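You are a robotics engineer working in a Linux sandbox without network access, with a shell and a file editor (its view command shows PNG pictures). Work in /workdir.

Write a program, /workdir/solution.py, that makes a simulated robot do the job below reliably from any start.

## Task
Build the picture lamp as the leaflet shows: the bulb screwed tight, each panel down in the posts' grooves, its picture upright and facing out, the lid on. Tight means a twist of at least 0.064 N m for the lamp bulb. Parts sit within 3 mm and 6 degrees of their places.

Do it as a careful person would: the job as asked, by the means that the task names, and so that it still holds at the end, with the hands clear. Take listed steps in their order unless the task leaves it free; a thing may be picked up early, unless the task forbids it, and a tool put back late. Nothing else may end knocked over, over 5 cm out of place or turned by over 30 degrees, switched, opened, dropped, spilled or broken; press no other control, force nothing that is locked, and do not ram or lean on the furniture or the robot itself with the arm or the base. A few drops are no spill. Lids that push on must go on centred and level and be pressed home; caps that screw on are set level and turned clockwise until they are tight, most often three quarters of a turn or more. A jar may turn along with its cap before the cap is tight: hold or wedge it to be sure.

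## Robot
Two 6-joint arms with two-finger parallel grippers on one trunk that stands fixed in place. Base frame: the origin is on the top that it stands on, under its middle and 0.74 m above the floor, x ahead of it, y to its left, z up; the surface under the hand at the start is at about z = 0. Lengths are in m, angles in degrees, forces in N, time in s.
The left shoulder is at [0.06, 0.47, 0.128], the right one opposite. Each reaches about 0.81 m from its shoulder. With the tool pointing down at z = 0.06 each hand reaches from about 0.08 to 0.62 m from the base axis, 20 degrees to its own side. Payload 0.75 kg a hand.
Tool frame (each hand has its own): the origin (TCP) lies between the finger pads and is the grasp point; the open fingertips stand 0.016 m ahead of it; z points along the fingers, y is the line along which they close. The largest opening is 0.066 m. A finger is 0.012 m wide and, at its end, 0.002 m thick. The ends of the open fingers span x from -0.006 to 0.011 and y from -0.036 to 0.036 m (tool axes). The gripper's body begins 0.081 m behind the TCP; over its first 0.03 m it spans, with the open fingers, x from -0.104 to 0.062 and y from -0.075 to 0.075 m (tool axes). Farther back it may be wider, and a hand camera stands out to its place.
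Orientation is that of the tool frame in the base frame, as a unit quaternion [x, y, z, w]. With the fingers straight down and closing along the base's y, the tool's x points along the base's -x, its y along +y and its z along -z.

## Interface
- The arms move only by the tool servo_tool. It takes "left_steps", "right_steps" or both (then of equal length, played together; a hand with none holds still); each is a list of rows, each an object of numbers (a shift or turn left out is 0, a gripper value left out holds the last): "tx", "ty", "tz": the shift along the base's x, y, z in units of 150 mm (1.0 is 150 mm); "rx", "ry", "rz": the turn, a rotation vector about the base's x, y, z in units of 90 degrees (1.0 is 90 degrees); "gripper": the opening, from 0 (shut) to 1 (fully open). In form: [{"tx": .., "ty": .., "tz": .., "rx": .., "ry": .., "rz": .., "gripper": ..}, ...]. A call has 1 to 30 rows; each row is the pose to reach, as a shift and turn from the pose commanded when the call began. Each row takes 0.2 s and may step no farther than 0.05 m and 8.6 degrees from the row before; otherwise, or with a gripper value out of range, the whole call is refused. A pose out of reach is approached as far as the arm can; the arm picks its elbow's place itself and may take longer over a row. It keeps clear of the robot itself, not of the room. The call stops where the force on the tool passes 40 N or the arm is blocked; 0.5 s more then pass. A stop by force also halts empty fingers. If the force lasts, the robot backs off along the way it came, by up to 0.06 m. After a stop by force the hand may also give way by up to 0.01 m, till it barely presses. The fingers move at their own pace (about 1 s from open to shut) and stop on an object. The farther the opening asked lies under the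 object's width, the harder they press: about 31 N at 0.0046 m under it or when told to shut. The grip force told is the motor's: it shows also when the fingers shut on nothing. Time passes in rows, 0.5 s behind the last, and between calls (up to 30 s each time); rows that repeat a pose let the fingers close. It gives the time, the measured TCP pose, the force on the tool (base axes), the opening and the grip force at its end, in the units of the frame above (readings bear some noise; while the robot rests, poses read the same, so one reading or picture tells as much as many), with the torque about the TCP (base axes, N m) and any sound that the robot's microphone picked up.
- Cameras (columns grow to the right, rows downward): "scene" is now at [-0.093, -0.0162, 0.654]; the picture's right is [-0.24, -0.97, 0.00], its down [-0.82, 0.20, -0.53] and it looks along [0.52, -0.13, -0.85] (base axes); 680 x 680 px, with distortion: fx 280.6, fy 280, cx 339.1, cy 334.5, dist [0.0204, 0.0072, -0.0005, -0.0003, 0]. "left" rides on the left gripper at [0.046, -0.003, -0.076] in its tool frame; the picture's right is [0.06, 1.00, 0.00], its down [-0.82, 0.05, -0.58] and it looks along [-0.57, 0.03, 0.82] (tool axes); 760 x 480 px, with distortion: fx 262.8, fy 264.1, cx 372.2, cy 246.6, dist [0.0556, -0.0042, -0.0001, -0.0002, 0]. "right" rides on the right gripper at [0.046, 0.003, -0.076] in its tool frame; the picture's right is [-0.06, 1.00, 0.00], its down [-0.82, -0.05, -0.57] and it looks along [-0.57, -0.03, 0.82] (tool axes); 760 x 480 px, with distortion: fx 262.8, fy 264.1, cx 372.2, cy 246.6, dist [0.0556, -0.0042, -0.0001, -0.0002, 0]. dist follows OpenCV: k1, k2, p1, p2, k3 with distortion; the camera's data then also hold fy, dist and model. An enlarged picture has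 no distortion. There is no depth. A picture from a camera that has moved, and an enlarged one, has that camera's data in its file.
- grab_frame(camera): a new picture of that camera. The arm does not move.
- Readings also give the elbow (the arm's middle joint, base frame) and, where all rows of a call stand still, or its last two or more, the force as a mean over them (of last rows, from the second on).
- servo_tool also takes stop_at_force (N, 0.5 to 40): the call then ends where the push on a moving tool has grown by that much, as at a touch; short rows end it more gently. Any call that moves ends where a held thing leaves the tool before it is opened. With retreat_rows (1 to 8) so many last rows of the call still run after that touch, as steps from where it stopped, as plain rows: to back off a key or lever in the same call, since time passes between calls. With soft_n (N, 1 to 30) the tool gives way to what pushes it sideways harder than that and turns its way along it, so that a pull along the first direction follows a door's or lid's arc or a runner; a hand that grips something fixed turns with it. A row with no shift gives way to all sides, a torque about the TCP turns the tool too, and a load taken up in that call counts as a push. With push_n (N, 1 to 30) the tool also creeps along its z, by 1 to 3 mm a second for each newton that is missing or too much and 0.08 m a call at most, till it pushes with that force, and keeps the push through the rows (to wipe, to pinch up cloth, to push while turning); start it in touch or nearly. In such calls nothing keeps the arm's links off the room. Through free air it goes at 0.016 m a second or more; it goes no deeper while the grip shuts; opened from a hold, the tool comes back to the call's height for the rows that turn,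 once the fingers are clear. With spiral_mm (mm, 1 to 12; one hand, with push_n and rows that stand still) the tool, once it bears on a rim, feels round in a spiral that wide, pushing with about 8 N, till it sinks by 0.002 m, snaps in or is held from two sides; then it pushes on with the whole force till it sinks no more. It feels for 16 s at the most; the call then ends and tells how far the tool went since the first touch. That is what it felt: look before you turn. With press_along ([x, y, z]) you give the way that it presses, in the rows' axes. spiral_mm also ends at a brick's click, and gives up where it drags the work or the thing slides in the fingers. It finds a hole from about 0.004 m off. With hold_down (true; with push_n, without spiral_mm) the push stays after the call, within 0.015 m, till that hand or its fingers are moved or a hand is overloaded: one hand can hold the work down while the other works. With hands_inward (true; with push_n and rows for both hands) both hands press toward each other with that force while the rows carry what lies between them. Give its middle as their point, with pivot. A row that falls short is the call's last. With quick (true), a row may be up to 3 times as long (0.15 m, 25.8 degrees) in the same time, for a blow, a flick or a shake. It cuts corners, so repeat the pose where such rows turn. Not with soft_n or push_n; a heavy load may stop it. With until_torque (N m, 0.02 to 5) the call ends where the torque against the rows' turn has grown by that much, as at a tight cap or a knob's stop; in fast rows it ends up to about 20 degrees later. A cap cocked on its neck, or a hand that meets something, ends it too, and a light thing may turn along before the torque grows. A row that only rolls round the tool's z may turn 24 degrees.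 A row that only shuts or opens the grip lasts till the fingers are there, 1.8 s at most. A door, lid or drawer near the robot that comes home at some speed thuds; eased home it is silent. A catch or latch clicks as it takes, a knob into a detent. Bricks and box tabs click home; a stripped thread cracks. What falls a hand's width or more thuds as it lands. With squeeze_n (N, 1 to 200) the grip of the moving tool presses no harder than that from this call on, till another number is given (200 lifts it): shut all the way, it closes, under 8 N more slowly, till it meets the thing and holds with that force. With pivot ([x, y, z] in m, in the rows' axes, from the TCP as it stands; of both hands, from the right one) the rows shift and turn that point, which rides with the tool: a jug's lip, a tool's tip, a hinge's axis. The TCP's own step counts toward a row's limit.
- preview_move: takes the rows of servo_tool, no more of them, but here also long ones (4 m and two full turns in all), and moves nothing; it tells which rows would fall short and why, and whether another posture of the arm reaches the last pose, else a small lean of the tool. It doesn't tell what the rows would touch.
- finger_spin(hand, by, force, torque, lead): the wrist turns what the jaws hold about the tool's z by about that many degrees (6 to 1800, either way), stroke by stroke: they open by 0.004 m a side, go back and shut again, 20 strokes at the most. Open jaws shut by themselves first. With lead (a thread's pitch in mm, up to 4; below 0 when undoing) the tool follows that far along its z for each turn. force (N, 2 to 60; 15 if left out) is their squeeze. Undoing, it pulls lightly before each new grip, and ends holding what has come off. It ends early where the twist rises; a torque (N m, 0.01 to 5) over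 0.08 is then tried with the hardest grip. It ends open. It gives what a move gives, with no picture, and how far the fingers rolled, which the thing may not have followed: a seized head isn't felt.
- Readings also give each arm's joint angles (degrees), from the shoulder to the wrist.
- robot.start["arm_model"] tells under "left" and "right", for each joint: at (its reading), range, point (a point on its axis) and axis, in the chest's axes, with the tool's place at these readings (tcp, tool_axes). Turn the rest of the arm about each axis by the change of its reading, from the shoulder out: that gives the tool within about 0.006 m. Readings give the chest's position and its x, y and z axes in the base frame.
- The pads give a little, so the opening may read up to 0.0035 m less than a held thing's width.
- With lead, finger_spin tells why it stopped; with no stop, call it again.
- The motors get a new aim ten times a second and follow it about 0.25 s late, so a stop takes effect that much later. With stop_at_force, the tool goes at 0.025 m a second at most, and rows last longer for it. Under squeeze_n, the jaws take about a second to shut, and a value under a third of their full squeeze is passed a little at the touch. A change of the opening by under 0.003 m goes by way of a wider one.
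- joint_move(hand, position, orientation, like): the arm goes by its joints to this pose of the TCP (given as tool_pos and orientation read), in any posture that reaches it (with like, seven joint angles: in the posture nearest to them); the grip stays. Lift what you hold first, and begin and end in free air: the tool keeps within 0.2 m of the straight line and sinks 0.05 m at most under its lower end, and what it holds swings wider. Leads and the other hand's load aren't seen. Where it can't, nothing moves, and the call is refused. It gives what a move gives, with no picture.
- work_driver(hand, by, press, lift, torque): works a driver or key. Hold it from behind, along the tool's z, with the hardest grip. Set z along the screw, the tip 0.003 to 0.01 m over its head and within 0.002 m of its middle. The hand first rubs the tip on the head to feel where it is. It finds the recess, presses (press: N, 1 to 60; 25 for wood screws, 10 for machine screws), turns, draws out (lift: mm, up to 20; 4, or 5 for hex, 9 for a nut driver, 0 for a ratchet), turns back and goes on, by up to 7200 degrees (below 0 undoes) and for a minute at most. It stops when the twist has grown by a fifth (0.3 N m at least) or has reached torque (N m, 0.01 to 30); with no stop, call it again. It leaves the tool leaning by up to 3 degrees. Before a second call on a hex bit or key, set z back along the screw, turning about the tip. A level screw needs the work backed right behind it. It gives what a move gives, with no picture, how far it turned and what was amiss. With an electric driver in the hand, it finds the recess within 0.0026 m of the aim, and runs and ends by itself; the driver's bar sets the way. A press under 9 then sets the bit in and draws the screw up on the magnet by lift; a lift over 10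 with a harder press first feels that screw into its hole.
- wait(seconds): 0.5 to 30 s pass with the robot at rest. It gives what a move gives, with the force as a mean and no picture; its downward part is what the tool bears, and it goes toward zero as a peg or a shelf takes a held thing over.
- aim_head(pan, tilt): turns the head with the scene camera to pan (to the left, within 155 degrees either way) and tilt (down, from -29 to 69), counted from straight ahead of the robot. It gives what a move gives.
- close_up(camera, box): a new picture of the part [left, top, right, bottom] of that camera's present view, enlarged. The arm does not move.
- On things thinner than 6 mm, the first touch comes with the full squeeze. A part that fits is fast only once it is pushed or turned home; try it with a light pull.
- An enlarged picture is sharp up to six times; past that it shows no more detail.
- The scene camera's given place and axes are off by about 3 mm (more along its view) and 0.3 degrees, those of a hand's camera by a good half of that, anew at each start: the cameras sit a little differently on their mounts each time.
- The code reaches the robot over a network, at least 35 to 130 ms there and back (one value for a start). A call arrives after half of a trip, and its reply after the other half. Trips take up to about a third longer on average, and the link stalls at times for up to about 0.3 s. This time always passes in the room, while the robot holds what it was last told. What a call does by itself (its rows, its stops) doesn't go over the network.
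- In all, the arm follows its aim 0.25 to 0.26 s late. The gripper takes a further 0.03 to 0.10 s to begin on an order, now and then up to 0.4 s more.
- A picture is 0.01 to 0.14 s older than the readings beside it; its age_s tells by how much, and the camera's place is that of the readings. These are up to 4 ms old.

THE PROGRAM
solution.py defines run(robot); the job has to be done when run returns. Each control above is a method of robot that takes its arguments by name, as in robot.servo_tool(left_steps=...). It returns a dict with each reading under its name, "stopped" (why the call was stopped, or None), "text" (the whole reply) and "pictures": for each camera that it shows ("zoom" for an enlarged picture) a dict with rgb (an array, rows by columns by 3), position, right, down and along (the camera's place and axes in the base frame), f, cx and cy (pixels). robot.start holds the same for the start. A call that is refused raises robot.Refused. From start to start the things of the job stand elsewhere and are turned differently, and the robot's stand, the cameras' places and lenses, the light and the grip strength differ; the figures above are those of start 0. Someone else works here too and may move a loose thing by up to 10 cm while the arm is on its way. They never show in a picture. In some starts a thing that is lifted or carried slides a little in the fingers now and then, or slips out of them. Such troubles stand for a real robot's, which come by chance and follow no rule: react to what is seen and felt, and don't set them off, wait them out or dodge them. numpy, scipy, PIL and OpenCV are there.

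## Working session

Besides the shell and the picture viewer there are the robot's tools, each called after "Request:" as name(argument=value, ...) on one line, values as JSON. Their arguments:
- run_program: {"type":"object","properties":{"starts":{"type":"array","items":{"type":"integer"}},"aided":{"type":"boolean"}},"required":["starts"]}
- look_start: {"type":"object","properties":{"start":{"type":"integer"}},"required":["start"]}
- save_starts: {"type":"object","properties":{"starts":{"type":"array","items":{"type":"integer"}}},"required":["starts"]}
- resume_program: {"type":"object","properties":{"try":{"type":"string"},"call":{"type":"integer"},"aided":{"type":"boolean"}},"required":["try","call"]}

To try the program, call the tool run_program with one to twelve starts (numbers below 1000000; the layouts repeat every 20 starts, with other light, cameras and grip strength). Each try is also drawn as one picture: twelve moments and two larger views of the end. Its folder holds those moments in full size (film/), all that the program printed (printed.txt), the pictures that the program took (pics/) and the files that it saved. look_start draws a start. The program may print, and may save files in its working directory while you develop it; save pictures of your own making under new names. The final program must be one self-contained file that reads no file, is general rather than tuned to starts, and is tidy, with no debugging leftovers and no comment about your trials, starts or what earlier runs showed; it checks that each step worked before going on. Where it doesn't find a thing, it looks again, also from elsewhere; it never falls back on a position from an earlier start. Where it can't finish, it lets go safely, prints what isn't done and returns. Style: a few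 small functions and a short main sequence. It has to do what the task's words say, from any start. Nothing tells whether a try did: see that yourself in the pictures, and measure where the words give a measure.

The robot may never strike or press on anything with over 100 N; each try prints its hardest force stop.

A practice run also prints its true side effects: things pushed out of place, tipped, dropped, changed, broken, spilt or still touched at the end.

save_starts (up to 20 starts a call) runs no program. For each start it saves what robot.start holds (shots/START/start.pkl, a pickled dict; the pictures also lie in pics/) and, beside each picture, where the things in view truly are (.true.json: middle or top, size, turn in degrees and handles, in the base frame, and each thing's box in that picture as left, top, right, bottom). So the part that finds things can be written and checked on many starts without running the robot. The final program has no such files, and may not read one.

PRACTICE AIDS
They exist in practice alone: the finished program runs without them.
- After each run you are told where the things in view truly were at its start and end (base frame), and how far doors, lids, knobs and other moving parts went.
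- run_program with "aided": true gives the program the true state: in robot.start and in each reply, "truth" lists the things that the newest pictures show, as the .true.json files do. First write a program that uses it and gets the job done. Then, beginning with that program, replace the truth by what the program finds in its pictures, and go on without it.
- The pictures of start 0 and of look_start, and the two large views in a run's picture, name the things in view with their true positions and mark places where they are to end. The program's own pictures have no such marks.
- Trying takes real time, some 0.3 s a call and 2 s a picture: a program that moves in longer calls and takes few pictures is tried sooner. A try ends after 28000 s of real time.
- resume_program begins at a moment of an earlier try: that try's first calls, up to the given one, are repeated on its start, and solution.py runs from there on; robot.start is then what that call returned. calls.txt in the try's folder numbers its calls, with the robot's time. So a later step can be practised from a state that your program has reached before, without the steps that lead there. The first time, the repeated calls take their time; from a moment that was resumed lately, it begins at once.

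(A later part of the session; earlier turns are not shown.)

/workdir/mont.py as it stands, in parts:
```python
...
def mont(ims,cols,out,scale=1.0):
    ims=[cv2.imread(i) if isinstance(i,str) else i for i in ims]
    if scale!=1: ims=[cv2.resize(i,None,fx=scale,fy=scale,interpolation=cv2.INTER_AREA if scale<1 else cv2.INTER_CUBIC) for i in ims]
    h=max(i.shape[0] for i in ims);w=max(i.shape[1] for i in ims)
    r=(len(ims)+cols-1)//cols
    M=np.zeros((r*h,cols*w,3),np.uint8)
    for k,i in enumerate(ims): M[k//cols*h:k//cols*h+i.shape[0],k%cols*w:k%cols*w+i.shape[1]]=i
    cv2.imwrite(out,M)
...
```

Request:
run_program(starts=[302,304,305,308,309,311,313,314,315,316])

```text
start 302: the program ran to its end; ended at 729 s after 405 calls; force stops 0; side effects: none; picture: runs/031_start302/film.png
truly, at the start (base frame, m): lamp base middle [0.257, -0.011, 0.022], turned 103.0 degrees; corner post middle [0.24, -0.132, 0.053], turned 90.0 degrees; corner post middle [0.24, -0.179, 0.053], turned 90.0 degrees; corner post middle [0.24, -0.226, 0.053], turned 0.0 degrees; corner post middle [0.24, -0.273, 0.053], turned -90.0 degrees; white picture panel middle [0.371, 0.11, 0.044], turned -90.0 degrees; yellow picture panel middle [0.241, 0.215, 0.044], turned -90.0 degrees; blue picture panel middle [0.241, 0.11, 0.044], turned -90.0 degrees; green picture panel middle [0.371, 0.215, 0.044], turned -90.0 degrees; lamp lid middle [0.412, -0.197, 0.021], turned 88.0 degrees; lamp bulb middle [0.104, -0.277, 0.033], turned 84.0 degrees; leaflet middle [0.602, -0.062, 0.133], turned -92.0 degrees; wiring chart middle [0.47, -0.446, 0.098], turned 0.0 degrees; sun gear middle [0.32, 0.445, 0.028], turned -90.0 degrees; gearbox crank middle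 [0.41, 0.45, 0.016], turned -20.0 degrees; shaft cap middle [0.24, 0.455, 0.006], turned 0.0 degrees
truly, at the end (base frame, m): lamp base middle [0.177, -0.005, 0.022], turned 134.0 degrees; corner post middle [0.178, 0.052, 0.062], turned 45.0 degrees; corner post middle [0.121, -0.004, 0.062], turned 134.0 degrees; corner post middle [0.234, -0.006, 0.062], turned -46.0 degrees; corner post middle [0.176, -0.062, 0.062], turned -136.0 degrees; white picture panel middle [0.147, -0.034, 0.067], turned -46.0 degrees; yellow picture panel middle [0.206, -0.035, 0.067], turned 44.0 degrees; green picture panel middle [0.149, 0.025, 0.067], turned -136.0 degrees; lamp lid middle [0.177, -0.004, 0.123], turned 44.0 degrees; shaft cap middle [0.24, 0.455, 0.006], turned 0.0 degrees; sun gear middle [0.32, 0.445, 0.028], turned -90.0 degrees; planet gear middle [0.298, 0.509, 0.009], turned -68.0 degrees; planet gear middle [0.232, 0.529, 0.009], turned -68.0 degrees; wiring chart middle [0.47, -0.446, 0.098], turned 0.0 degrees; gearbox crank middle [0.41, 0.45, 0.016], turned -20.0 degrees; middle carrier middle [0.383, 0.532, 0.02], turned -70.0 degrees
The lamp is built.

start 304: the program ran to its end; ended at 751 s after 417 calls; force stops 0; side effects: none; picture: runs/031_start304/film.png
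truly, at the start (base frame, m): lamp base middle [0.273, -0.019, 0.022], turned 177.0 degrees; corner post middle [0.24, -0.132, 0.053], turned 90.0 degrees; corner post middle [0.24, -0.179, 0.053], turned 90.0 degrees; corner post middle [0.24, -0.226, 0.053], turned 0.0 degrees; corner post middle [0.24, -0.273, 0.053], turned -90.0 degrees; white picture panel middle [0.371, 0.11, 0.044], turned -90.0 degrees; yellow picture panel middle [0.241, 0.215, 0.044], turned -90.0 degrees; blue picture panel middle [0.241, 0.11, 0.044], turned -90.0 degrees; green picture panel middle [0.371, 0.215, 0.044], turned -90.0 degrees; lamp lid middle [0.399, -0.183, 0.021], turned -91.0 degrees; lamp bulb middle [0.492, -0.265, 0.033], turned 110.0 degrees; leaflet middle [0.642, 0.038, 0.133], turned -78.0 degrees; wiring chart middle [0.47, -0.446, 0.098], turned 0.0 degrees; sun gear middle [0.32, 0.445, 0.028], turned -90.0 degrees; gearbox crank middle [0.41, 0.45, 0.016], turned -20.0 degrees; shaft cap middle [0.24, 0.455, 0.006], turned 0.0 degrees
truly, at the end (base frame, m): lamp base middle [0.173, 0.001, 0.022], turned 126.0 degrees; corner post middle [0.181, 0.057, 0.062], turned 36.0 degrees; corner post middle [0.117, 0.01, 0.062], turned 126.0 degrees; corner post middle [0.229, -0.008, 0.062], turned -54.0 degrees; corner post middle [0.164, -0.055, 0.062], turned -144.0 degrees; white picture panel middle [0.149, 0.034, 0.067], turned -144.0 degrees; yellow picture panel middle [0.139, -0.023, 0.067], turned -54.0 degrees; blue picture panel middle [0.198, -0.033, 0.067], turned 36.0 degrees; green picture panel middle [0.206, 0.026, 0.067], turned 126.0 degrees; lamp lid middle [0.173, 0.001, 0.123], turned -144.0 degrees; shaft cap middle [0.24, 0.455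, 0.006], turned 0.0 degrees; sun gear middle [0.32, 0.445, 0.028], turned -90.0 degrees; planet gear middle [0.298, 0.509, 0.009], turned -68.0 degrees; planet gear middle [0.232, 0.529, 0.009], turned -68.0 degrees; wiring chart middle [0.47, -0.446, 0.098], turned 0.0 degrees; gearbox crank middle [0.41, 0.45, 0.016], turned -20.0 degrees
The lamp is built.

start 305: the program ran to its end; ended at 712 s after 404 calls; force stops 0; side effects: none; picture: runs/031_start305/film.png
truly, at the start (base frame, m): lamp base middle [0.246, -0.073, 0.022], turned 162.0 degrees; corner post middle [0.24, -0.182, 0.053], turned 90.0 degrees; corner post middle [0.24, -0.229, 0.053], turned 90.0 degrees; corner post middle [0.24, -0.276, 0.053], turned 0.0 degrees; corner post middle [0.24, -0.323, 0.053], turned -90.0 degrees; white picture panel middle [0.371, 0.06, 0.044], turned -90.0 degrees; yellow picture panel middle [0.241, 0.165, 0.044], turned -90.0 degrees; blue picture panel middle [0.241, 0.06, 0.044], turned -90.0 degrees; green picture panel middle [0.371, 0.165, 0.044], turned -90.0 degrees; lamp lid middle [0.405, -0.283, 0.021], turned 162.0 degrees; lamp bulb middle [0.288, -0.389, 0.033], turned -160.0 degrees; leaflet middle [0.598, -0.141, 0.133], turned -92.0 degrees; wiring chart middle [0.47, -0.496, 0.098], turned 0.0 degrees; sun gear middle [0.32, 0.395, 0.028], turned -90.0 degrees; gearbox crank middle [0.41, 0.4, 0.016], turned -20.0 degrees; shaft cap middle [0.24, 0.405, 0.006], turned 0.0 degrees
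truly, at the end (base frame, m): lamp base middle [0.157, -0.002, 0.022], turned 102.0 degrees; corner post middle [0.109, 0.028, 0.062], turned 102.0 degrees; corner post middle [0.204, -0.033, 0.062], turned -78.0 degrees; corner post middle [0.126, -0.05, 0.062], turned -168.0 degrees; white picture panel middle [0.148, 0.038, 0.067], turned -167.0 degrees; yellow picture panel middle [0.116, -0.011, 0.067], turned -78.0 degrees; blue picture panel middle [0.165, -0.043, 0.067], turned 12.0 degrees; green picture panel middle [0.197, 0.006, 0.067], turned 102.0 degrees; lamp lid middle [0.157, -0.002, 0.123], turned 103.0 degrees; shaft cap middle [0.24, 0.405, 0.006], turned 0.0 degrees; sun gear middle [0.32, 0.395, 0.028], turned -90.0 degrees; planet gear middle [0.232, 0.479, 0.009], turned -68.0 degrees; planet gear middle [0.298, 0.459, 0.009], turned -68.0 degrees; gearbox crank middle [0.41, 0.4, 0.016], turned -20.0 degrees; planet gear middle [0.298, 0.527, 0.009], turned -79.0 degrees; middle carrier middle [0.383, 0.482, 0.02], turned -70.0 degrees
The lamp is built.

start 308: the program ran to its end; ended at 747 s after 403 calls; force stops 0; side effects: none; picture: runs/031_start308/film.png
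truly, at the start (base frame, m): lamp base middle [0.382, 0.006, 0.022], turned 58.0 degrees; corner post middle [0.24, -0.082, 0.053], turned 90.0 degrees; corner post middle [0.24, -0.129, 0.053], turned 90.0 degrees; corner post middle [0.24, -0.176, 0.053], turned 0.0 degrees; corner post middle [0.24, -0.223, 0.053], turned -90.0 degrees; white picture panel middle [0.371, 0.16, 0.044], turned -90.0 degrees; yellow picture panel middle [0.241, 0.265, 0.044], turned -90.0 degrees; blue picture panel middle [0.241, 0.16, 0.044], turned -90.0 degrees; green picture panel middle [0.371, 0.265, 0.044], turned -90.0 degrees; lamp lid middle [0.109, -0.108, 0.021], turned -71.0 degrees; lamp bulb middle [0.325, -0.222, 0.033], turned 14.0 degrees; leaflet middle [0.601, 0.018, 0.133], turned -97.0 degrees; wiring chart middle [0.47, -0.396, 0.098], turned 0.0 degrees; sun gear middle [0.32, 0.495, 0.028], turned -90.0 degrees; gearbox crank middle [0.41, 0.5, 0.016], turned -20.0 degrees; shaft cap middle [0.24, 0.505, 0.006], turned 0.0 degrees
truly, at the end (base frame, m): lamp base middle [0.198, 0.007, 0.022], turned 115.0 degrees; corner post middle [0.217, 0.06, 0.062], turned 25.0 degrees; corner post middle [0.145, 0.026, 0.062], turned 115.0 degrees; corner post middle [0.251, -0.013, 0.062], turned -65.0 degrees; corner post middle [0.178, -0.047, 0.062], turned -155.0 degrees; white picture panel middle [0.235, 0.024, 0.067], turned 114.0 degrees; yellow picture panel middle [0.181, 0.044, 0.067], turned -155.0 degrees; blue picture panel middle [0.16, -0.011, 0.067], turned -65.0 degrees; green picture panel middle [0.215, -0.032, 0.067], turned 25.0 degrees; lamp lid middle [0.198, 0.007, 0.123], turned 115.0 degrees; lamp bulb middle [0.198, 0.007, 0.06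], turned 115.0 degrees; shaft cap middle [0.24, 0.505, 0.006], turned 0.0 degrees; sun gear middle [0.32, 0.495, 0.028], turned -90.0 degrees; wiring chart middle [0.47, -0.396, 0.098], turned 0.0 degrees; planet gear middle [0.298, 0.559, 0.009], turned -68.0 degrees; planet gear middle [0.232, 0.579, 0.009], turned -68.0 degrees
The lamp is built.

start 309: the program ran to its end; ended at 697 s after 405 calls; force stops 0; side effects: none; picture: runs/031_start309/film.png
truly, at the start (base frame, m): lamp base middle [0.332, -0.059, 0.022], turned 97.0 degrees; corner post middle [0.24, -0.082, 0.053], turned 90.0 degrees; corner post middle [0.24, -0.129, 0.053], turned 90.0 degrees; corner post middle [0.24, -0.176, 0.053], turned 0.0 degrees; corner post middle [0.24, -0.223, 0.053], turned -90.0 degrees; white picture panel middle [0.371, 0.16, 0.044], turned -90.0 degrees; yellow picture panel middle [0.241, 0.265, 0.044], turned -90.0 degrees; blue picture panel middle [0.241, 0.16, 0.044], turned -90.0 degrees; green picture panel middle [0.371, 0.265, 0.044], turned -90.0 degrees; lamp lid middle [0.376, -0.207, 0.021], turned -154.0 degrees; lamp bulb middle [0.092, -0.225, 0.033], turned -33.0 degrees; leaflet middle [0.57, -0.066, 0.133], turned -88.0 degrees; wiring chart middle [0.47, -0.396, 0.098], turned 0.0 degrees; sun gear middle [0.32, 0.495, 0.028], turned -90.0 degrees; gearbox crank middle [0.41, 0.5, 0.016], turned -20.0 degrees; shaft cap middle [0.24, 0.505, 0.006], turned 0.0 degrees
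truly, at the end (base frame, m): lamp base middle [0.173, -0.007, 0.022], turned 129.0 degrees; corner post middle [0.18, 0.049, 0.062], turned 39.0 degrees; corner post middle [0.117, -0.001, 0.062], turned 129.0 degrees; corner post middle [0.23, -0.013, 0.062], turned -51.0 degrees; corner post middle [0.167, -0.063, 0.062], turned -141.0 degrees; white picture panel middle [0.148, 0.025, 0.067], turned -141.0 degrees; yellow picture panel middle [0.141, -0.033, 0.067], turned -51.0 degrees; blue picture panel middle [0.2, -0.039, 0.067], turned 38.0 degrees; green picture panel middle [0.206, 0.019, 0.067], turned 129.0 degrees; lamp lid middle [0.173, -0.007, 0.123], turned -141.0 degrees; wiring chart middle [0.47, -0.396, 0.098], turned 0.0 degrees; sun gear middle [0.32, 0.495, 0.028], turned -90.0 degrees; shaft cap middle [0.24, 0.505, 0.006], turned 0.0 degrees; planet gear middle [0.298, 0.559, 0.009], turned -68.0 degrees; gearbox crank middle [0.41, 0.5, 0.016], turned -20.0 degrees; planet gear middle [0.232, 0.579, 0.009], turned -68.0 degrees
The lamp is built.

start 311: the program ran to its end; ended at 788 s after 435 calls; force stops 0; side effects: none; picture: runs/031_start311/film.png
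truly, at the start (base frame, m): lamp base middle [0.176, -0.029, 0.022], turned 151.0 degrees; corner post middle [0.24, -0.132, 0.053], turned 90.0 degrees; corner post middle [0.24, -0.179, 0.053], turned 90.0 degrees; corner post middle [0.24, -0.226, 0.053], turned 0.0 degrees; corner post middle [0.24, -0.273, 0.053], turned -90.0 degrees; white picture panel middle [0.371, 0.11, 0.044], turned -90.0 degrees; yellow picture panel middle [0.241, 0.215, 0.044], turned -90.0 degrees; blue picture panel middle [0.241, 0.11, 0.044], turned -90.0 degrees; green picture panel middle [0.371, 0.215, 0.044], turned -90.0 degrees; lamp lid middle [0.375, -0.148, 0.021], turned -122.0 degrees; lamp bulb middle [0.109, -0.308, 0.033], turned 118.0 degrees; wiring chart middle [0.47, -0.446, 0.098], turned 0.0 degrees; leaflet middle [0.629, 0.011, 0.133], turned -93.0 degrees; sun gear middle [0.32, 0.445, 0.028], turned -90.0 degrees; gearbox crank middle [0.41, 0.45, 0.016], turned -20.0 degrees; shaft cap middle [0.24, 0.455, 0.006], turned 0.0 degrees
truly, at the end (base frame, m): lamp base middle [0.172, -0.003, 0.022], turned 133.0 degrees; corner post middle [0.174, 0.053, 0.062], turned 43.0 degrees; corner post middle [0.115, -0.001, 0.062], turned 133.0 degrees; corner post middle [0.228, -0.005, 0.062], turned -48.0 degrees; corner post middle [0.169, -0.06, 0.062], turned -137.0 degrees; white picture panel middle [0.2, -0.034, 0.067], turned 43.0 degrees; blue picture panel middle [0.143, 0.027, 0.067], turned -137.0 degrees; green picture panel middle [0.141, -0.032, 0.067], turned -47.0 degrees; lamp lid middle [0.172, -0.004, 0.123], turned -137.0 degrees; shaft cap middle [0.24, 0.455, 0.006], turned 0.0 degrees; sun gear middle [0.32, 0.445, 0.028], turned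 -90.0 degrees; planet gear middle [0.298, 0.509, 0.009], turned -68.0 degrees; planet gear middle [0.232, 0.529, 0.009], turned -68.0 degrees; wiring chart middle [0.47, -0.446, 0.098], turned 0.0 degrees; gearbox crank middle [0.41, 0.45, 0.016], turned -20.0 degrees; middle carrier middle [0.383, 0.532, 0.02], turned -70.0 degrees
Trouble: the left arm was stopped: stopped in row 6 (left hand): the held thing left the tool; the commanded pose is now the measured one
The lamp is built.

start 313: the program ran to its end; ended at 743 s after 420 calls; force stops 0; side effects: none; picture: runs/031_start313/film.png
truly, at the start (base frame, m): lamp base middle [0.179, -0.026, 0.022], turned 105.0 degrees; corner post middle [0.24, -0.132, 0.053], turned 90.0 degrees; corner post middle [0.24, -0.179, 0.053], turned 90.0 degrees; corner post middle [0.24, -0.226, 0.053], turned 0.0 degrees; corner post middle [0.24, -0.273, 0.053], turned -90.0 degrees; white picture panel middle [0.371, 0.11, 0.044], turned -90.0 degrees; yellow picture panel middle [0.241, 0.215, 0.044], turned -90.0 degrees; blue picture panel middle [0.241, 0.11, 0.044], turned -90.0 degrees; green picture panel middle [0.371, 0.215, 0.044], turned -90.0 degrees; lamp lid middle [0.388, -0.16, 0.021], turned 123.0 degrees; lamp bulb middle [0.136, -0.146, 0.033], turned 178.0 degrees; wiring chart middle [0.47, -0.446, 0.098], turned 0.0 degrees; leaflet middle [0.611, 0.022, 0.133], turned -90.0 degrees; sun gear middle [0.32, 0.445, 0.028], turned -90.0 degrees; gearbox crank middle [0.41, 0.45, 0.016], turned -20.0 degrees; shaft cap middle [0.24, 0.455, 0.006], turned 0.0 degrees
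truly, at the end (base frame, m): lamp base middle [0.166, -0.003, 0.022], turned 131.0 degrees; corner post middle [0.17, 0.053, 0.062], turned 41.0 degrees; corner post middle [0.11, 0.0, 0.062], turned 131.0 degrees; corner post middle [0.223, -0.007, 0.062], turned -49.0 degrees; corner post middle [0.162, -0.06, 0.062], turned -139.0 degrees; white picture panel middle [0.197, 0.024, 0.067], turned 131.0 degrees; yellow picture panel middle [0.139, 0.028, 0.067], turned -139.0 degrees; blue picture panel middle [0.135, -0.03, 0.067], turned -49.0 degrees; green picture panel middle [0.194, -0.035, 0.067], turned 41.0 degrees; lamp lid middle [0.166, -0.004, 0.123], turned 131.0 degrees; shaft cap middle [0.24, 0.455, 0.006], turned 0.0 degrees; sun gear middle [0.32, 0.445, 0.028], turned -90.0 degrees; planet gear middle [0.298, 0.509, 0.009], turned -68.0 degrees; planet gear middle [0.232, 0.529, 0.009], turned -68.0 degrees; wiring chart middle [0.47, -0.446, 0.098], turned 0.0 degrees; gearbox crank middle [0.41, 0.45, 0.016], turned -20.0 degrees
The lamp is built.

start 314: the program ran to its end; ended at 741 s after 413 calls; force stops 0; side effects: none; picture: runs/031_start314/film.png
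truly, at the start (base frame, m): lamp base middle [0.389, -0.085, 0.022], turned 136.0 degrees; corner post middle [0.24, -0.132, 0.053], turned 90.0 degrees; corner post middle [0.24, -0.179, 0.053], turned 90.0 degrees; corner post middle [0.24, -0.226, 0.053], turned 0.0 degrees; corner post middle [0.24, -0.273, 0.053], turned -90.0 degrees; white picture panel middle [0.371, 0.11, 0.044], turned -90.0 degrees; yellow picture panel middle [0.241, 0.215, 0.044], turned -90.0 degrees; blue picture panel middle [0.241, 0.11, 0.044], turned -90.0 degrees; green picture panel middle [0.371, 0.215, 0.044], turned -90.0 degrees; lamp lid middle [0.373, -0.282, 0.021], turned 153.0 degrees; lamp bulb middle [0.174, -0.219, 0.033], turned -95.0 degrees; leaflet middle [0.594, 0.053, 0.133], turned -93.0 degrees; wiring chart middle [0.47, -0.446, 0.098], turned 0.0 degrees; sun gear middle [0.32, 0.445, 0.028], turned -90.0 degrees
truly, at the end (base frame, m): lamp base middle [0.171, 0.001, 0.022], turned 134.0 degrees; corner post middle [0.172, 0.058, 0.062], turned 44.0 degrees; corner post middle [0.115, 0.003, 0.062], turned 134.0 degrees; corner post middle [0.228, 0.0, 0.062], turned -47.0 degrees; corner post middle [0.17, -0.055, 0.062], turned -136.0 degrees; white picture panel middle [0.2, -0.029, 0.067], turned 44.0 degrees; blue picture panel middle [0.142, 0.031, 0.067], turned -137.0 degrees; green picture panel middle [0.141, -0.027, 0.067], turned -46.0 degrees; lamp lid middle [0.171, 0.002, 0.123], turned 133.0 degrees; shaft cap middle [0.24, 0.455, 0.006], turned 0.0 degrees; sun gear middle [0.32, 0.445, 0.028], turned -90.0 degrees; planet gear middle [0.298, 0.509, 0.009], turned -68.0 degrees; planet gear middle [0.232, 0.529, 0.009], turned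 -68.0 degrees; wiring chart middle [0.47, -0.446, 0.098], turned 0.0 degrees; gearbox crank middle [0.41, 0.45, 0.016], turned -20.0 degrees; middle carrier middle [0.383, 0.532, 0.02], turned -70.0 degrees
The lamp is built.

start 315: the program ran to its end; ended at 812 s after 446 calls; force stops 0; side effects: none; picture: runs/031_start315/film.png
truly, at the start (base frame, m): lamp base middle [0.357, -0.087, 0.022], turned 92.0 degrees; corner post middle [0.24, -0.082, 0.053], turned 90.0 degrees; corner post middle [0.24, -0.129, 0.053], turned 90.0 degrees; corner post middle [0.24, -0.176, 0.053], turned 0.0 degrees; corner post middle [0.24, -0.223, 0.053], turned -90.0 degrees; white picture panel middle [0.371, 0.16, 0.044], turned -90.0 degrees; yellow picture panel middle [0.241, 0.265, 0.044], turned -90.0 degrees; blue picture panel middle [0.241, 0.16, 0.044], turned -90.0 degrees; green picture panel middle [0.371, 0.265, 0.044], turned -90.0 degrees; lamp lid middle [0.449, -0.222, 0.021], turned -77.0 degrees; lamp bulb middle [0.159, -0.067, 0.033], turned 29.0 degrees; leaflet middle [0.593, 0.152, 0.133], turned -72.0 degrees; wiring chart middle [0.47, -0.396, 0.098], turned 0.0 degrees
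truly, at the end (base frame, m): lamp base middle [0.171, 0.027, 0.022], turned 165.0 degrees; corner post middle [0.143, 0.076, 0.062], turned 74.0 degrees; corner post middle [0.221, 0.054, 0.062], turned -15.0 degrees; corner post middle [0.122, -0.001, 0.062], turned 164.0 degrees; corner post middle [0.199, -0.023, 0.062], turned -105.0 degrees; white picture panel middle [0.131, 0.038, 0.067], turned -105.0 degrees; yellow picture panel middle [0.16, -0.014, 0.067], turned -15.0 degrees; blue picture panel middle [0.212, 0.015, 0.067], turned 74.0 degrees; green picture panel middle [0.182, 0.066, 0.067], turned 165.0 degrees; lamp lid middle [0.171, 0.027, 0.123], turned -15.0 degrees; shaft cap middle [0.24, 0.505, 0.006], turned 0.0 degrees; sun gear middle [0.32, 0.495, 0.028], turned -90.0 degrees; wiring chart middle [0.47, -0.396, 0.098], turned 0.0 degrees; planet gear middle [0.298, 0.559, 0.009], turned -68.0 degrees; planet gear middle [0.232, 0.579, 0.009], turned -68.0 degrees; gearbox crank middle [0.41, 0.5, 0.016], turned -20.0 degrees
Trouble: the lid is not where it was expected
The lamp is built.

start 316: the program ran to its end; ended at 795 s after 443 calls; force stops 0; side effects: none; picture: runs/031_start316/film.png
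truly, at the start (base frame, m): lamp base middle [0.07, 0.143, 0.022], turned 116.0 degrees; corner post middle [0.24, -0.032, 0.053], turned 90.0 degrees; corner post middle [0.24, -0.079, 0.053], turned 90.0 degrees; corner post middle [0.24, -0.126, 0.053], turned 0.0 degrees; corner post middle [0.24, -0.173, 0.053], turned -90.0 degrees; white picture panel middle [0.371, 0.21, 0.044], turned -90.0 degrees; yellow picture panel middle [0.241, 0.315, 0.044], turned -90.0 degrees; blue picture panel middle [0.241, 0.21, 0.044], turned -90.0 degrees; green picture panel middle [0.371, 0.315, 0.044], turned -90.0 degrees; lamp lid middle [0.387, -0.187, 0.021], turned -171.0 degrees; lamp bulb middle [0.473, -0.042, 0.033], turned -9.0 degrees; sun gear middle [0.32, 0.545, 0.028], turned -90.0 degrees; shaft cap middle [0.24, 0.555, 0.006], turned 0.0 degrees; gearbox crank middle [0.41, 0.55, 0.016], turned -20.0 degrees; planet gear middle [0.298, 0.609, 0.009], turned -68.0 degrees; planet gear middle [0.232, 0.629, 0.009], turned -68.0 degrees
truly, at the end (base frame, m): lamp base middle [0.163, 0.02, 0.022], turned 149.0 degrees; corner post middle [0.149, 0.075, 0.062], turned 59.0 degrees; corner post middle [0.218, 0.034, 0.062], turned -30.0 degrees; corner post middle [0.109, 0.006, 0.062], turned 149.0 degrees; corner post middle [0.177, -0.035, 0.062], turned -121.0 degrees; white picture panel middle [0.142, -0.016, 0.067], turned -30.0 degrees; yellow picture panel middle [0.199, -0.002, 0.067], turned 59.0 degrees; blue picture panel middle [0.185, 0.055, 0.067], turned 149.0 degrees; green picture panel middle [0.128, 0.041, 0.067], turned -121.0 degrees; lamp lid middle [0.164, 0.019, 0.123], turned -120.0 degrees; wiring chart middle [0.47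, -0.346, 0.098], turned 0.0 degrees; sun gear middle [0.32, 0.545, 0.028], turned -90.0 degrees; shaft cap middle [0.24, 0.555, 0.006], turned 0.0 degrees; gearbox crank middle [0.41, 0.55, 0.016], turned -20.0 degrees; planet gear middle [0.298, 0.609, 0.009], turned -68.0 degrees; planet gear middle [0.232, 0.629, 0.009], turned -68.0 degrees
Trouble: the base is not where it was expected
The lamp is built.
```

View /workdir/runs/031_start302/film.png

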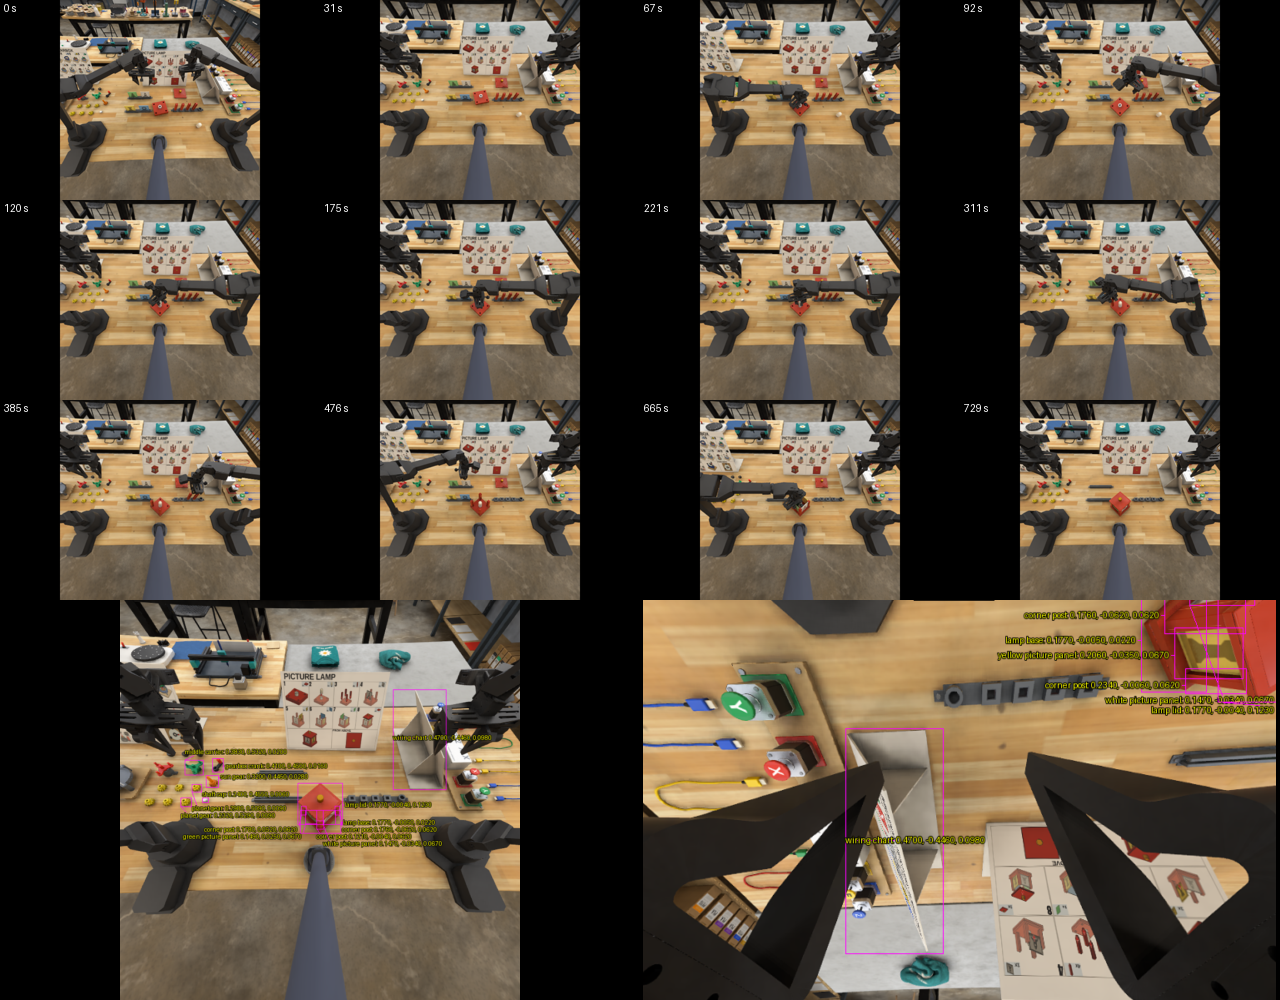

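View /workdir/runs/031_start311/film.png

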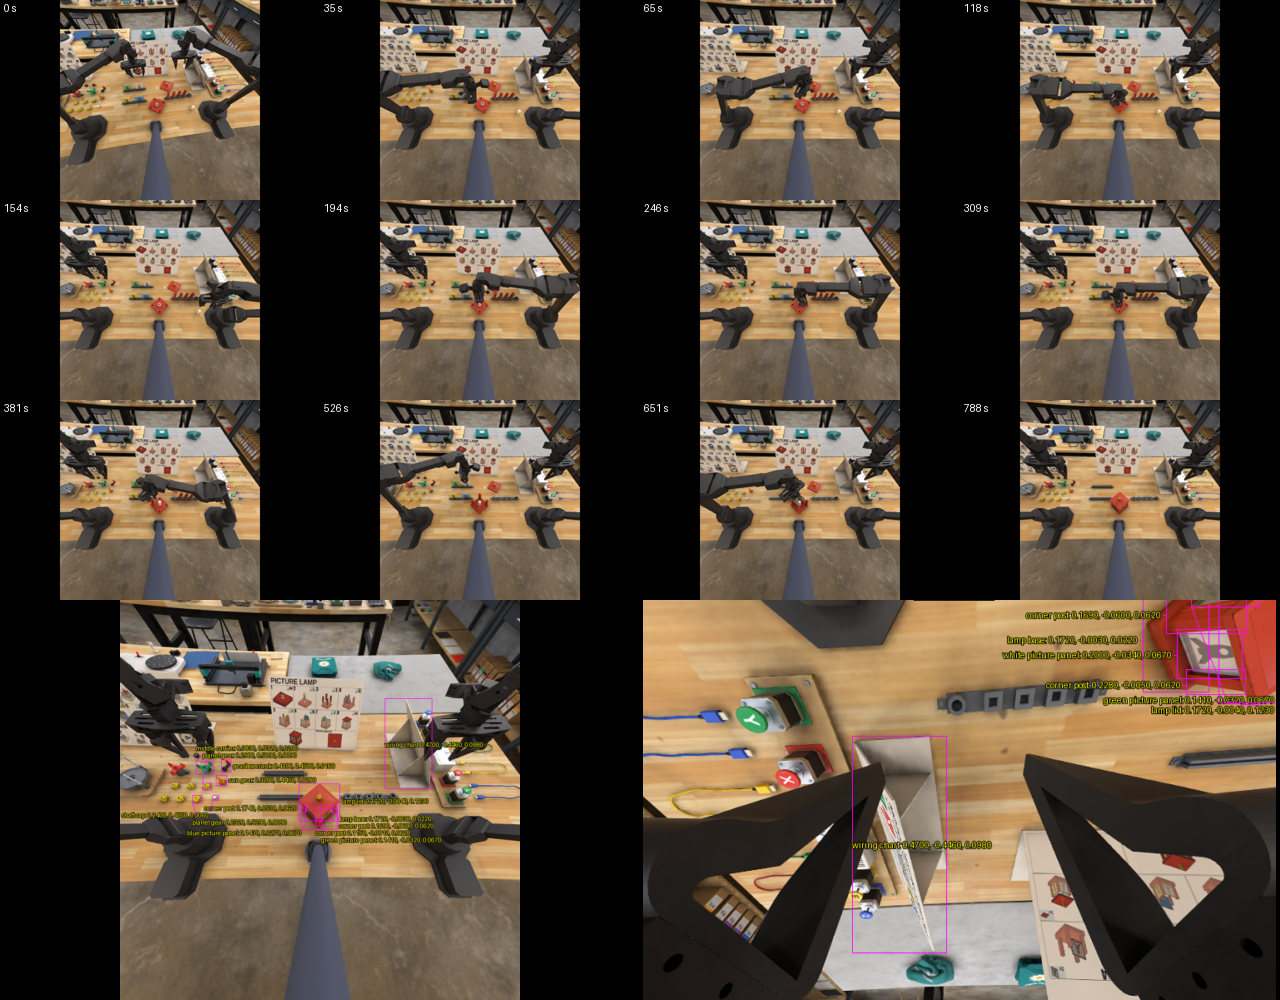

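```bash
cd /workdir && ls runs/031_start302 runs/031_start302/film && ls runs/031_start302/pics | tail -20 && sed -n 1,12p runs/031_start302/calls.txt | cut -c1-300; cat mont.py
```

```text
runs/031_start302:
calls.txt
film
film.png
pics
printed.txt
solution.py

runs/031_start302/film:
00_0s.png
01_31s.png
02_67s.png
03_92s.png
04_120s.png
05_175s.png
06_221s.png
07_311s.png
08_385s.png
09_476s.png
10_665s.png
11_729s.png
412_zoom.json
412_zoom.png
420_zoom.json
420_zoom.png
421_zoom.json
421_zoom.png
426_zoom.json
426_zoom.png
428_zoom.json
428_zoom.png
434_zoom.json
434_zoom.png
435_zoom.json
435_zoom.png
440_zoom.json
440_zoom.png
450_zoom.json
450_zoom.png
451_zoom.json
451_zoom.png
1 2.6 s joint_move
2 3.5 s joint_move
3 4.5 s servo_tool
4 8.2 s servo_tool
5 9.0 s servo_tool
6 12.0 s servo_tool
7 13.2 s aim_head
8 13.3 s grab_frame
9 13.5 s close_up
10 13.6 s close_up
11 13.7 s close_up
12 13.9 s close_up
import sys,cv2,numpy as np
def mont(ims,cols,out,scale=1.0):
    ims=[cv2.imread(i) if isinstance(i,str) else i for i in ims]
    if scale!=1: ims=[cv2.resize(i,None,fx=scale,fy=scale,interpolation=cv2.INTER_AREA if scale<1 else cv2.INTER_CUBIC) for i in ims]
    h=max(i.shape[0] for i in ims);w=max(i.shape[1] for i in ims)
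    r=(len(ims)+cols-1)//cols
    M=np.zeros((r*h,cols*w,3),np.uint8)
    for k,i in enumerate(ims): M[k//cols*h:k//cols*h+i.shape[0],k%cols*w:k%cols*w+i.shape[1]]=i
    cv2.imwrite(out,M)
if __name__=='__main__':
    mont(sys.argv[4:],int(sys.argv[2]),sys.argv[1],float(sys.argv[3]))
```

```bash
cd /workdir && cat > endpics.py <<'E'
import sys,glob,cv2,numpy as np
from mont import mont
ims=[]
for d in sorted(glob.glob(f'runs/{sys.argv[1]}*')):
    f=sorted(glob.glob(d+'/pics/*_zoom.png'))
    for k in (-4,-2):
        im=cv2.imread(f[k]);s=min(380/im.shape[1],330/im.shape[0])
        im=cv2.resize(im,None,fx=s,fy=s,interpolation=cv2.INTER_AREA)
        cv2.putText(im,d[-3:],(4,16),0,0.55,(255,255,0),2);ims.append(im)
mont(ims,4,sys.argv[2])
E
python endpics.py 031 end031.png
```

```text
(no output)
```

View /workdir/end031.png

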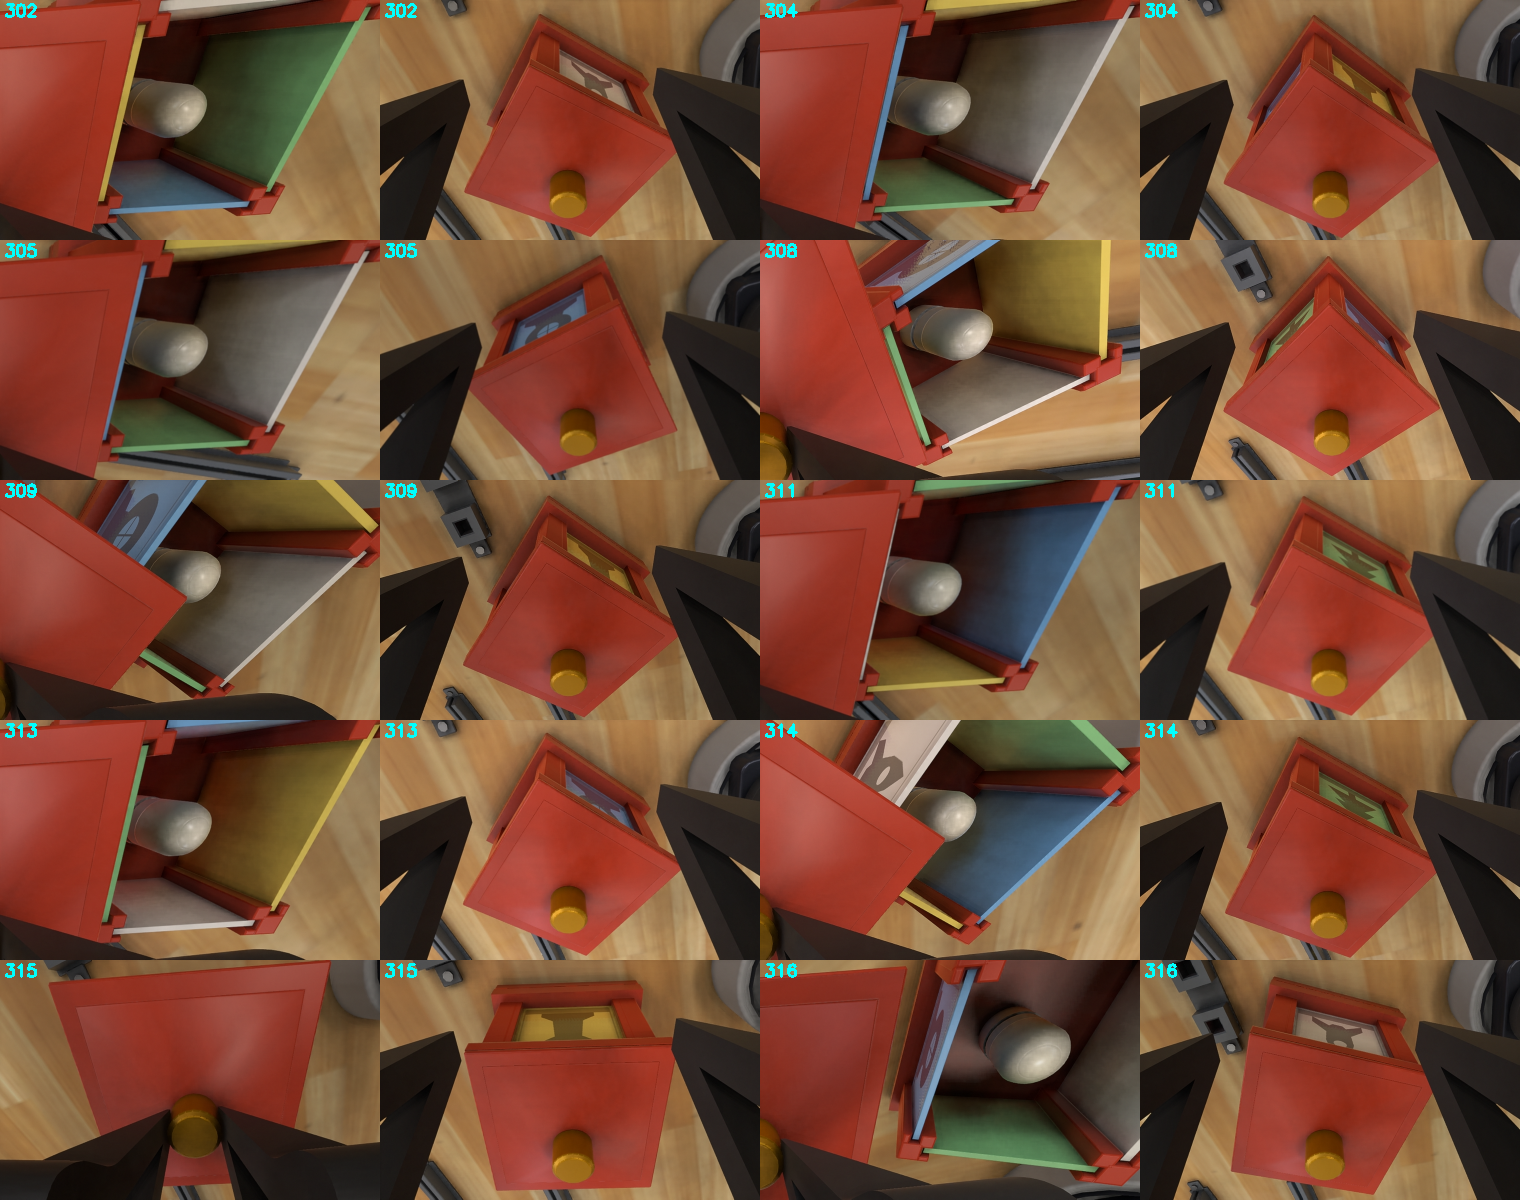

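```bash
cd /workdir && cat stub.py; ls; ls runs | tail -40; grep -h -i "twist\|JUDGE" runs/030*/dev.txt | cut -c1-400 | head -40
```

```text
import sys; sys.path.insert(0,'/workdir/dev')
from dbg import *
def run(robot): main(robot)
__pycache__
build.py
clr.py
dev
e.py
end031.png
endpics.py
final.py
good1.py
good2.py
lg.py
mock.py
mont.py
nm.py
pd.py
pics
pz.py
rep.py
runs
shots
sl.py
sm.py
solution.py
src
src_v1
start0
stub.py
t.py
t2.py
t3.py
t4.py
t5.py
tab.py
tab2.py
v
027_start51
027_start53
027_start54
027_start55
027_start56
027_start57
027_start58
028_start42
028_start44
028_start48
028_start49
028_start55
028_start56
029_start200
029_start201
029_start203
029_start205
029_start206
029_start207
029_start210
029_start212
029_start218
029_start219
030_start205
030_start52
030_start60
030_start65
030_start66
030_start72
030_start78
031_start302
031_start304
031_start305
031_start308
031_start309
031_start311
031_start313
031_start314
031_start315
031_start316
72    twist [111.5  40.   11.8]
73    twist [71.9 60.  14.5]
80    twist [ 2.5 20.  16.3]
81    twist [72.6 40.  15.8]
88    twist [101.2  50.   16.4]
89    twist [123.9  90.   16. ]
96    twist [74.7 60.  15.4]
97    twist [96.2 60.  16. ]
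104    twist [100.8  50.   16.9]
105    twist [135.7  50.   17.1]
112    twist [127.6  60.   17.5]
113    twist [80. 60. 14.]
120    twist [124.1  50.    9.3]
121    twist [79.7 50.   9.3]
122    twist [81.8 30.  12.6]
123    twist [64.5 40.   9.9]
124    twist [92.5 50.  17.6]
125    twist [117.2  70.   17.5]
126    twist [106.1  30.   16.5]
127    twist [67.6 60.  17.7]
128    twist [118.9  50.   12.9]
129    twist [44.  90.  17.1]
130    twist [ 35.6 100.   10.4]
131    twist [129.3 150.   17.6]
132    twist [227.7 210.   15.1]
139    twist [343.7 370.    9.7]
439 !! JUDGE 10 seen; bad [] order True
78    twist [ 90.9 -10.   10.4]
79    twist [ 58.  -20.   16.2]
86    twist [46.8 20.  19.1]
87    twist [31.4 40.  11.7]
94    twist [59.1 50.  14.5]
95    twist [ 93.6 -10.   17.7]
102    twist [ 65.6 -10.   13.2]
103    twist [33.8  0.  16.7]
110    twist [24.7 30.  16.7]
111    twist [141.6   0.   13.8]
118    twist [ 23.8 -30.   16. ]
119    twist [106.6  10.   15.8]
126    twist [81.2 30.  12.9]
```

```bash
cd /workdir && grep -n "twist" src/*.py dev/dbg.py | cut -c1-220; for d in runs/030* runs/027*; do echo $d $(grep twist $d/dev.txt | tail -2 | tr '\n' ' '); done; grep -n "JUDGE" -B22 dev/dbg.py | cut -c1-200; ls v | grep -i leaf; ls runs/001*/pics | head -30
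```

```text
src/e_arm.py:36:        waist, shoulder, elbow, twist, wrist, roll = joints
src/e_arm.py:38:                @ turn(y=elbow - QUARTER) @ shift(FOREARM) @ turn(twist) @ turn(y=wrist) @ turn(roll)
src/g_bench.py:18:        self.screwed, self.twists = 0.0, []  # how far the bulb was turned, and against what twists
src/h_steps.py:191:WRIST_STIFFNESS, TIGHT_TWIST = 10.4, 0.12  # N m per radian; N m beyond the twist of the free run
src/h_steps.py:209:    """Turns the gripped bulb along the path, pressing the base onto the table; tells whether the twist has risen."""
src/h_steps.py:217:        bench.twists.append((arm.aim - arm.joints)[ROLL] * WRIST_STIFFNESS)
src/h_steps.py:218:        arm.note("twist", bench.twists[-1], arm.reply[arm.side + "_torque"][2], arm.reply[arm.side + "_force"][2] / 1e3)  #DEV
src/h_steps.py:219:        if min(bench.twists[-2:]) > np.median(bench.twists[:16]) + TIGHT_TWIST:
runs/030_start205 132 twist [227.7 210. 15.1] 139 twist [343.7 370. 9.7]
runs/030_start52 145 twist [272.3 290. 10.6] 146 twist [394.4 560. 13.2]
runs/030_start60 141 twist [225.3 150. 18.2] 148 twist [269.1 300. 9.1]
runs/030_start65 142 twist [338.5 420. 13. ] 143 twist [259. 250. 14.3]
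runs/030_start66 141 twist [413.6 470. 15.8] 148 twist [244.9 230. 12.2]
runs/030_start72 142 twist [492.5 530. 10.6] 143 twist [313.1 260. 9.2]
runs/030_start78 143 twist [204.9 300. 8.5] 150 twist [422.1 540. 12.4]
runs/027_start42 149 twist [264.9 350. 7.9] 150 twist [295.4 240. 6.5]
runs/027_start44 174 twist [223.7 300. 11.3] 175 twist [353.3 360. 8.8]
runs/027_start45 139 twist [317.3 350. 7.1] 140 twist [479.1 530. 14.6]
runs/027_start48 177 twist [414.9 530. 12.2] 178 twist [310.1 380. 9.4]
runs/027_start49 140 twist [424.5 390. 9.4] 141 twist [366.5 460. 11.4]
runs/027_start51 147 twist [339.1 410. 7.4] 148 twist [378. 560. 12.7]
runs/027_start53 140 twist [345.6 440. 15.9] 147 twist [325.3 320. 10.5]
runs/027_start54 140 twist [505.7 560. 11.8] 141 twist [374. 420. 14.3]
runs/027_start55 140 twist [385.6 440. 10.1] 147 twist [382.2 390. 14.2]
runs/027_start56 145 twist [241.9 230. 13.1] 146 twist [292.2 270. 11.1]
runs/027_start57 140 twist [209.1 150. 10.4] 141 twist [293.1 310. 11.7]
runs/027_start58 147 twist [292.5 350. 9.3] 148 twist [337.7 380. 10. ]
34-KINDS={k:getattr(ld,k) for k in('BASE','BULB','POST','PANEL','LID')}
35-class P(pickle.Pickler):
36-    def persistent_id(s,o): return 'robot' if o is R[0] else next((k for k,v in KINDS.items() if v is o),None)
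37-class Q(pickle.Unpickler):
38-    def persistent_load(s,k): return R[0] if k=='robot' else KINDS[k]
39-def _print(*a): say('!!',*a); print(R[0].n+R[1],*a)
40-ld.print=_print
41-def judge(r):
42-    r.aim_head(pan=0,tilt=55); o=r.grab_frame(camera='scene'); T=o.get('truth')
43-    if not T: return
44-    T=T['things'] if isinstance(T,dict) else T
45-    c=View(o['pictures']['scene']).project([.6,.03,.13]); cv2.imwrite('leaflet.jpg',r.close_up(camera='scene',box=[int(x) for x in np.r_[c-[140,65],c+[140,65]]])['pictures']['zoom']['rgb'][:,:,::-1
46-    b=next(t for t in T if t['name']=='lamp base'); B=inverse(shift(*b['centre'][:2])@turn(z=b['yaw']*DEG)); bad=[]; n=0; sides={}
47-    for t in T:
48-        k=t['name'].split()[-1]; p=carry(B,t['centre'])*1e3; y=t['yaw']-b['yaw']; a=np.degrees(np.arctan2(p[1],p[0]))
49-        if k=='post': e=length([abs(p[0])-40,abs(p[1])-40,p[2]-62]); ey=wrap(y-a+45,360)
50-        elif k=='panel': e=length([abs(p[:2]).max()-41.5,abs(p[:2]).min(),p[2]-67]); ey=wrap(y-a-90,360); sides[PANELS.index(t['name'].split()[0]+' panel')]=round(a/90)
51-        elif k=='lid': e=length(p-[0,0,123]); ey=wrap(y,90)
52-        elif k=='bulb': e=length(p-[0,0,60]); ey=0; by=wrap(y,90)
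53-        else: continue
54-        n+=1
55-        if e>2.5 or abs(ey)>5 or t['tilt']>3: bad.append((t['name'],round(float(e),1),round(ey),t['tilt']))
56:    _print('JUDGE',n,'seen; bad',bad,'order',len({(s-i)%4 for i,s in sides.items()})==1)ls: cannot access 'runs/001*/pics': No such file or directory
```

```bash
cd /workdir && python -c "
import cv2
im=cv2.imread('runs/030_start60/leaflet.jpg');print(im.shape);cv2.imwrite('leaf_check.png',im)"
```

```text
(680, 680, 3)
```

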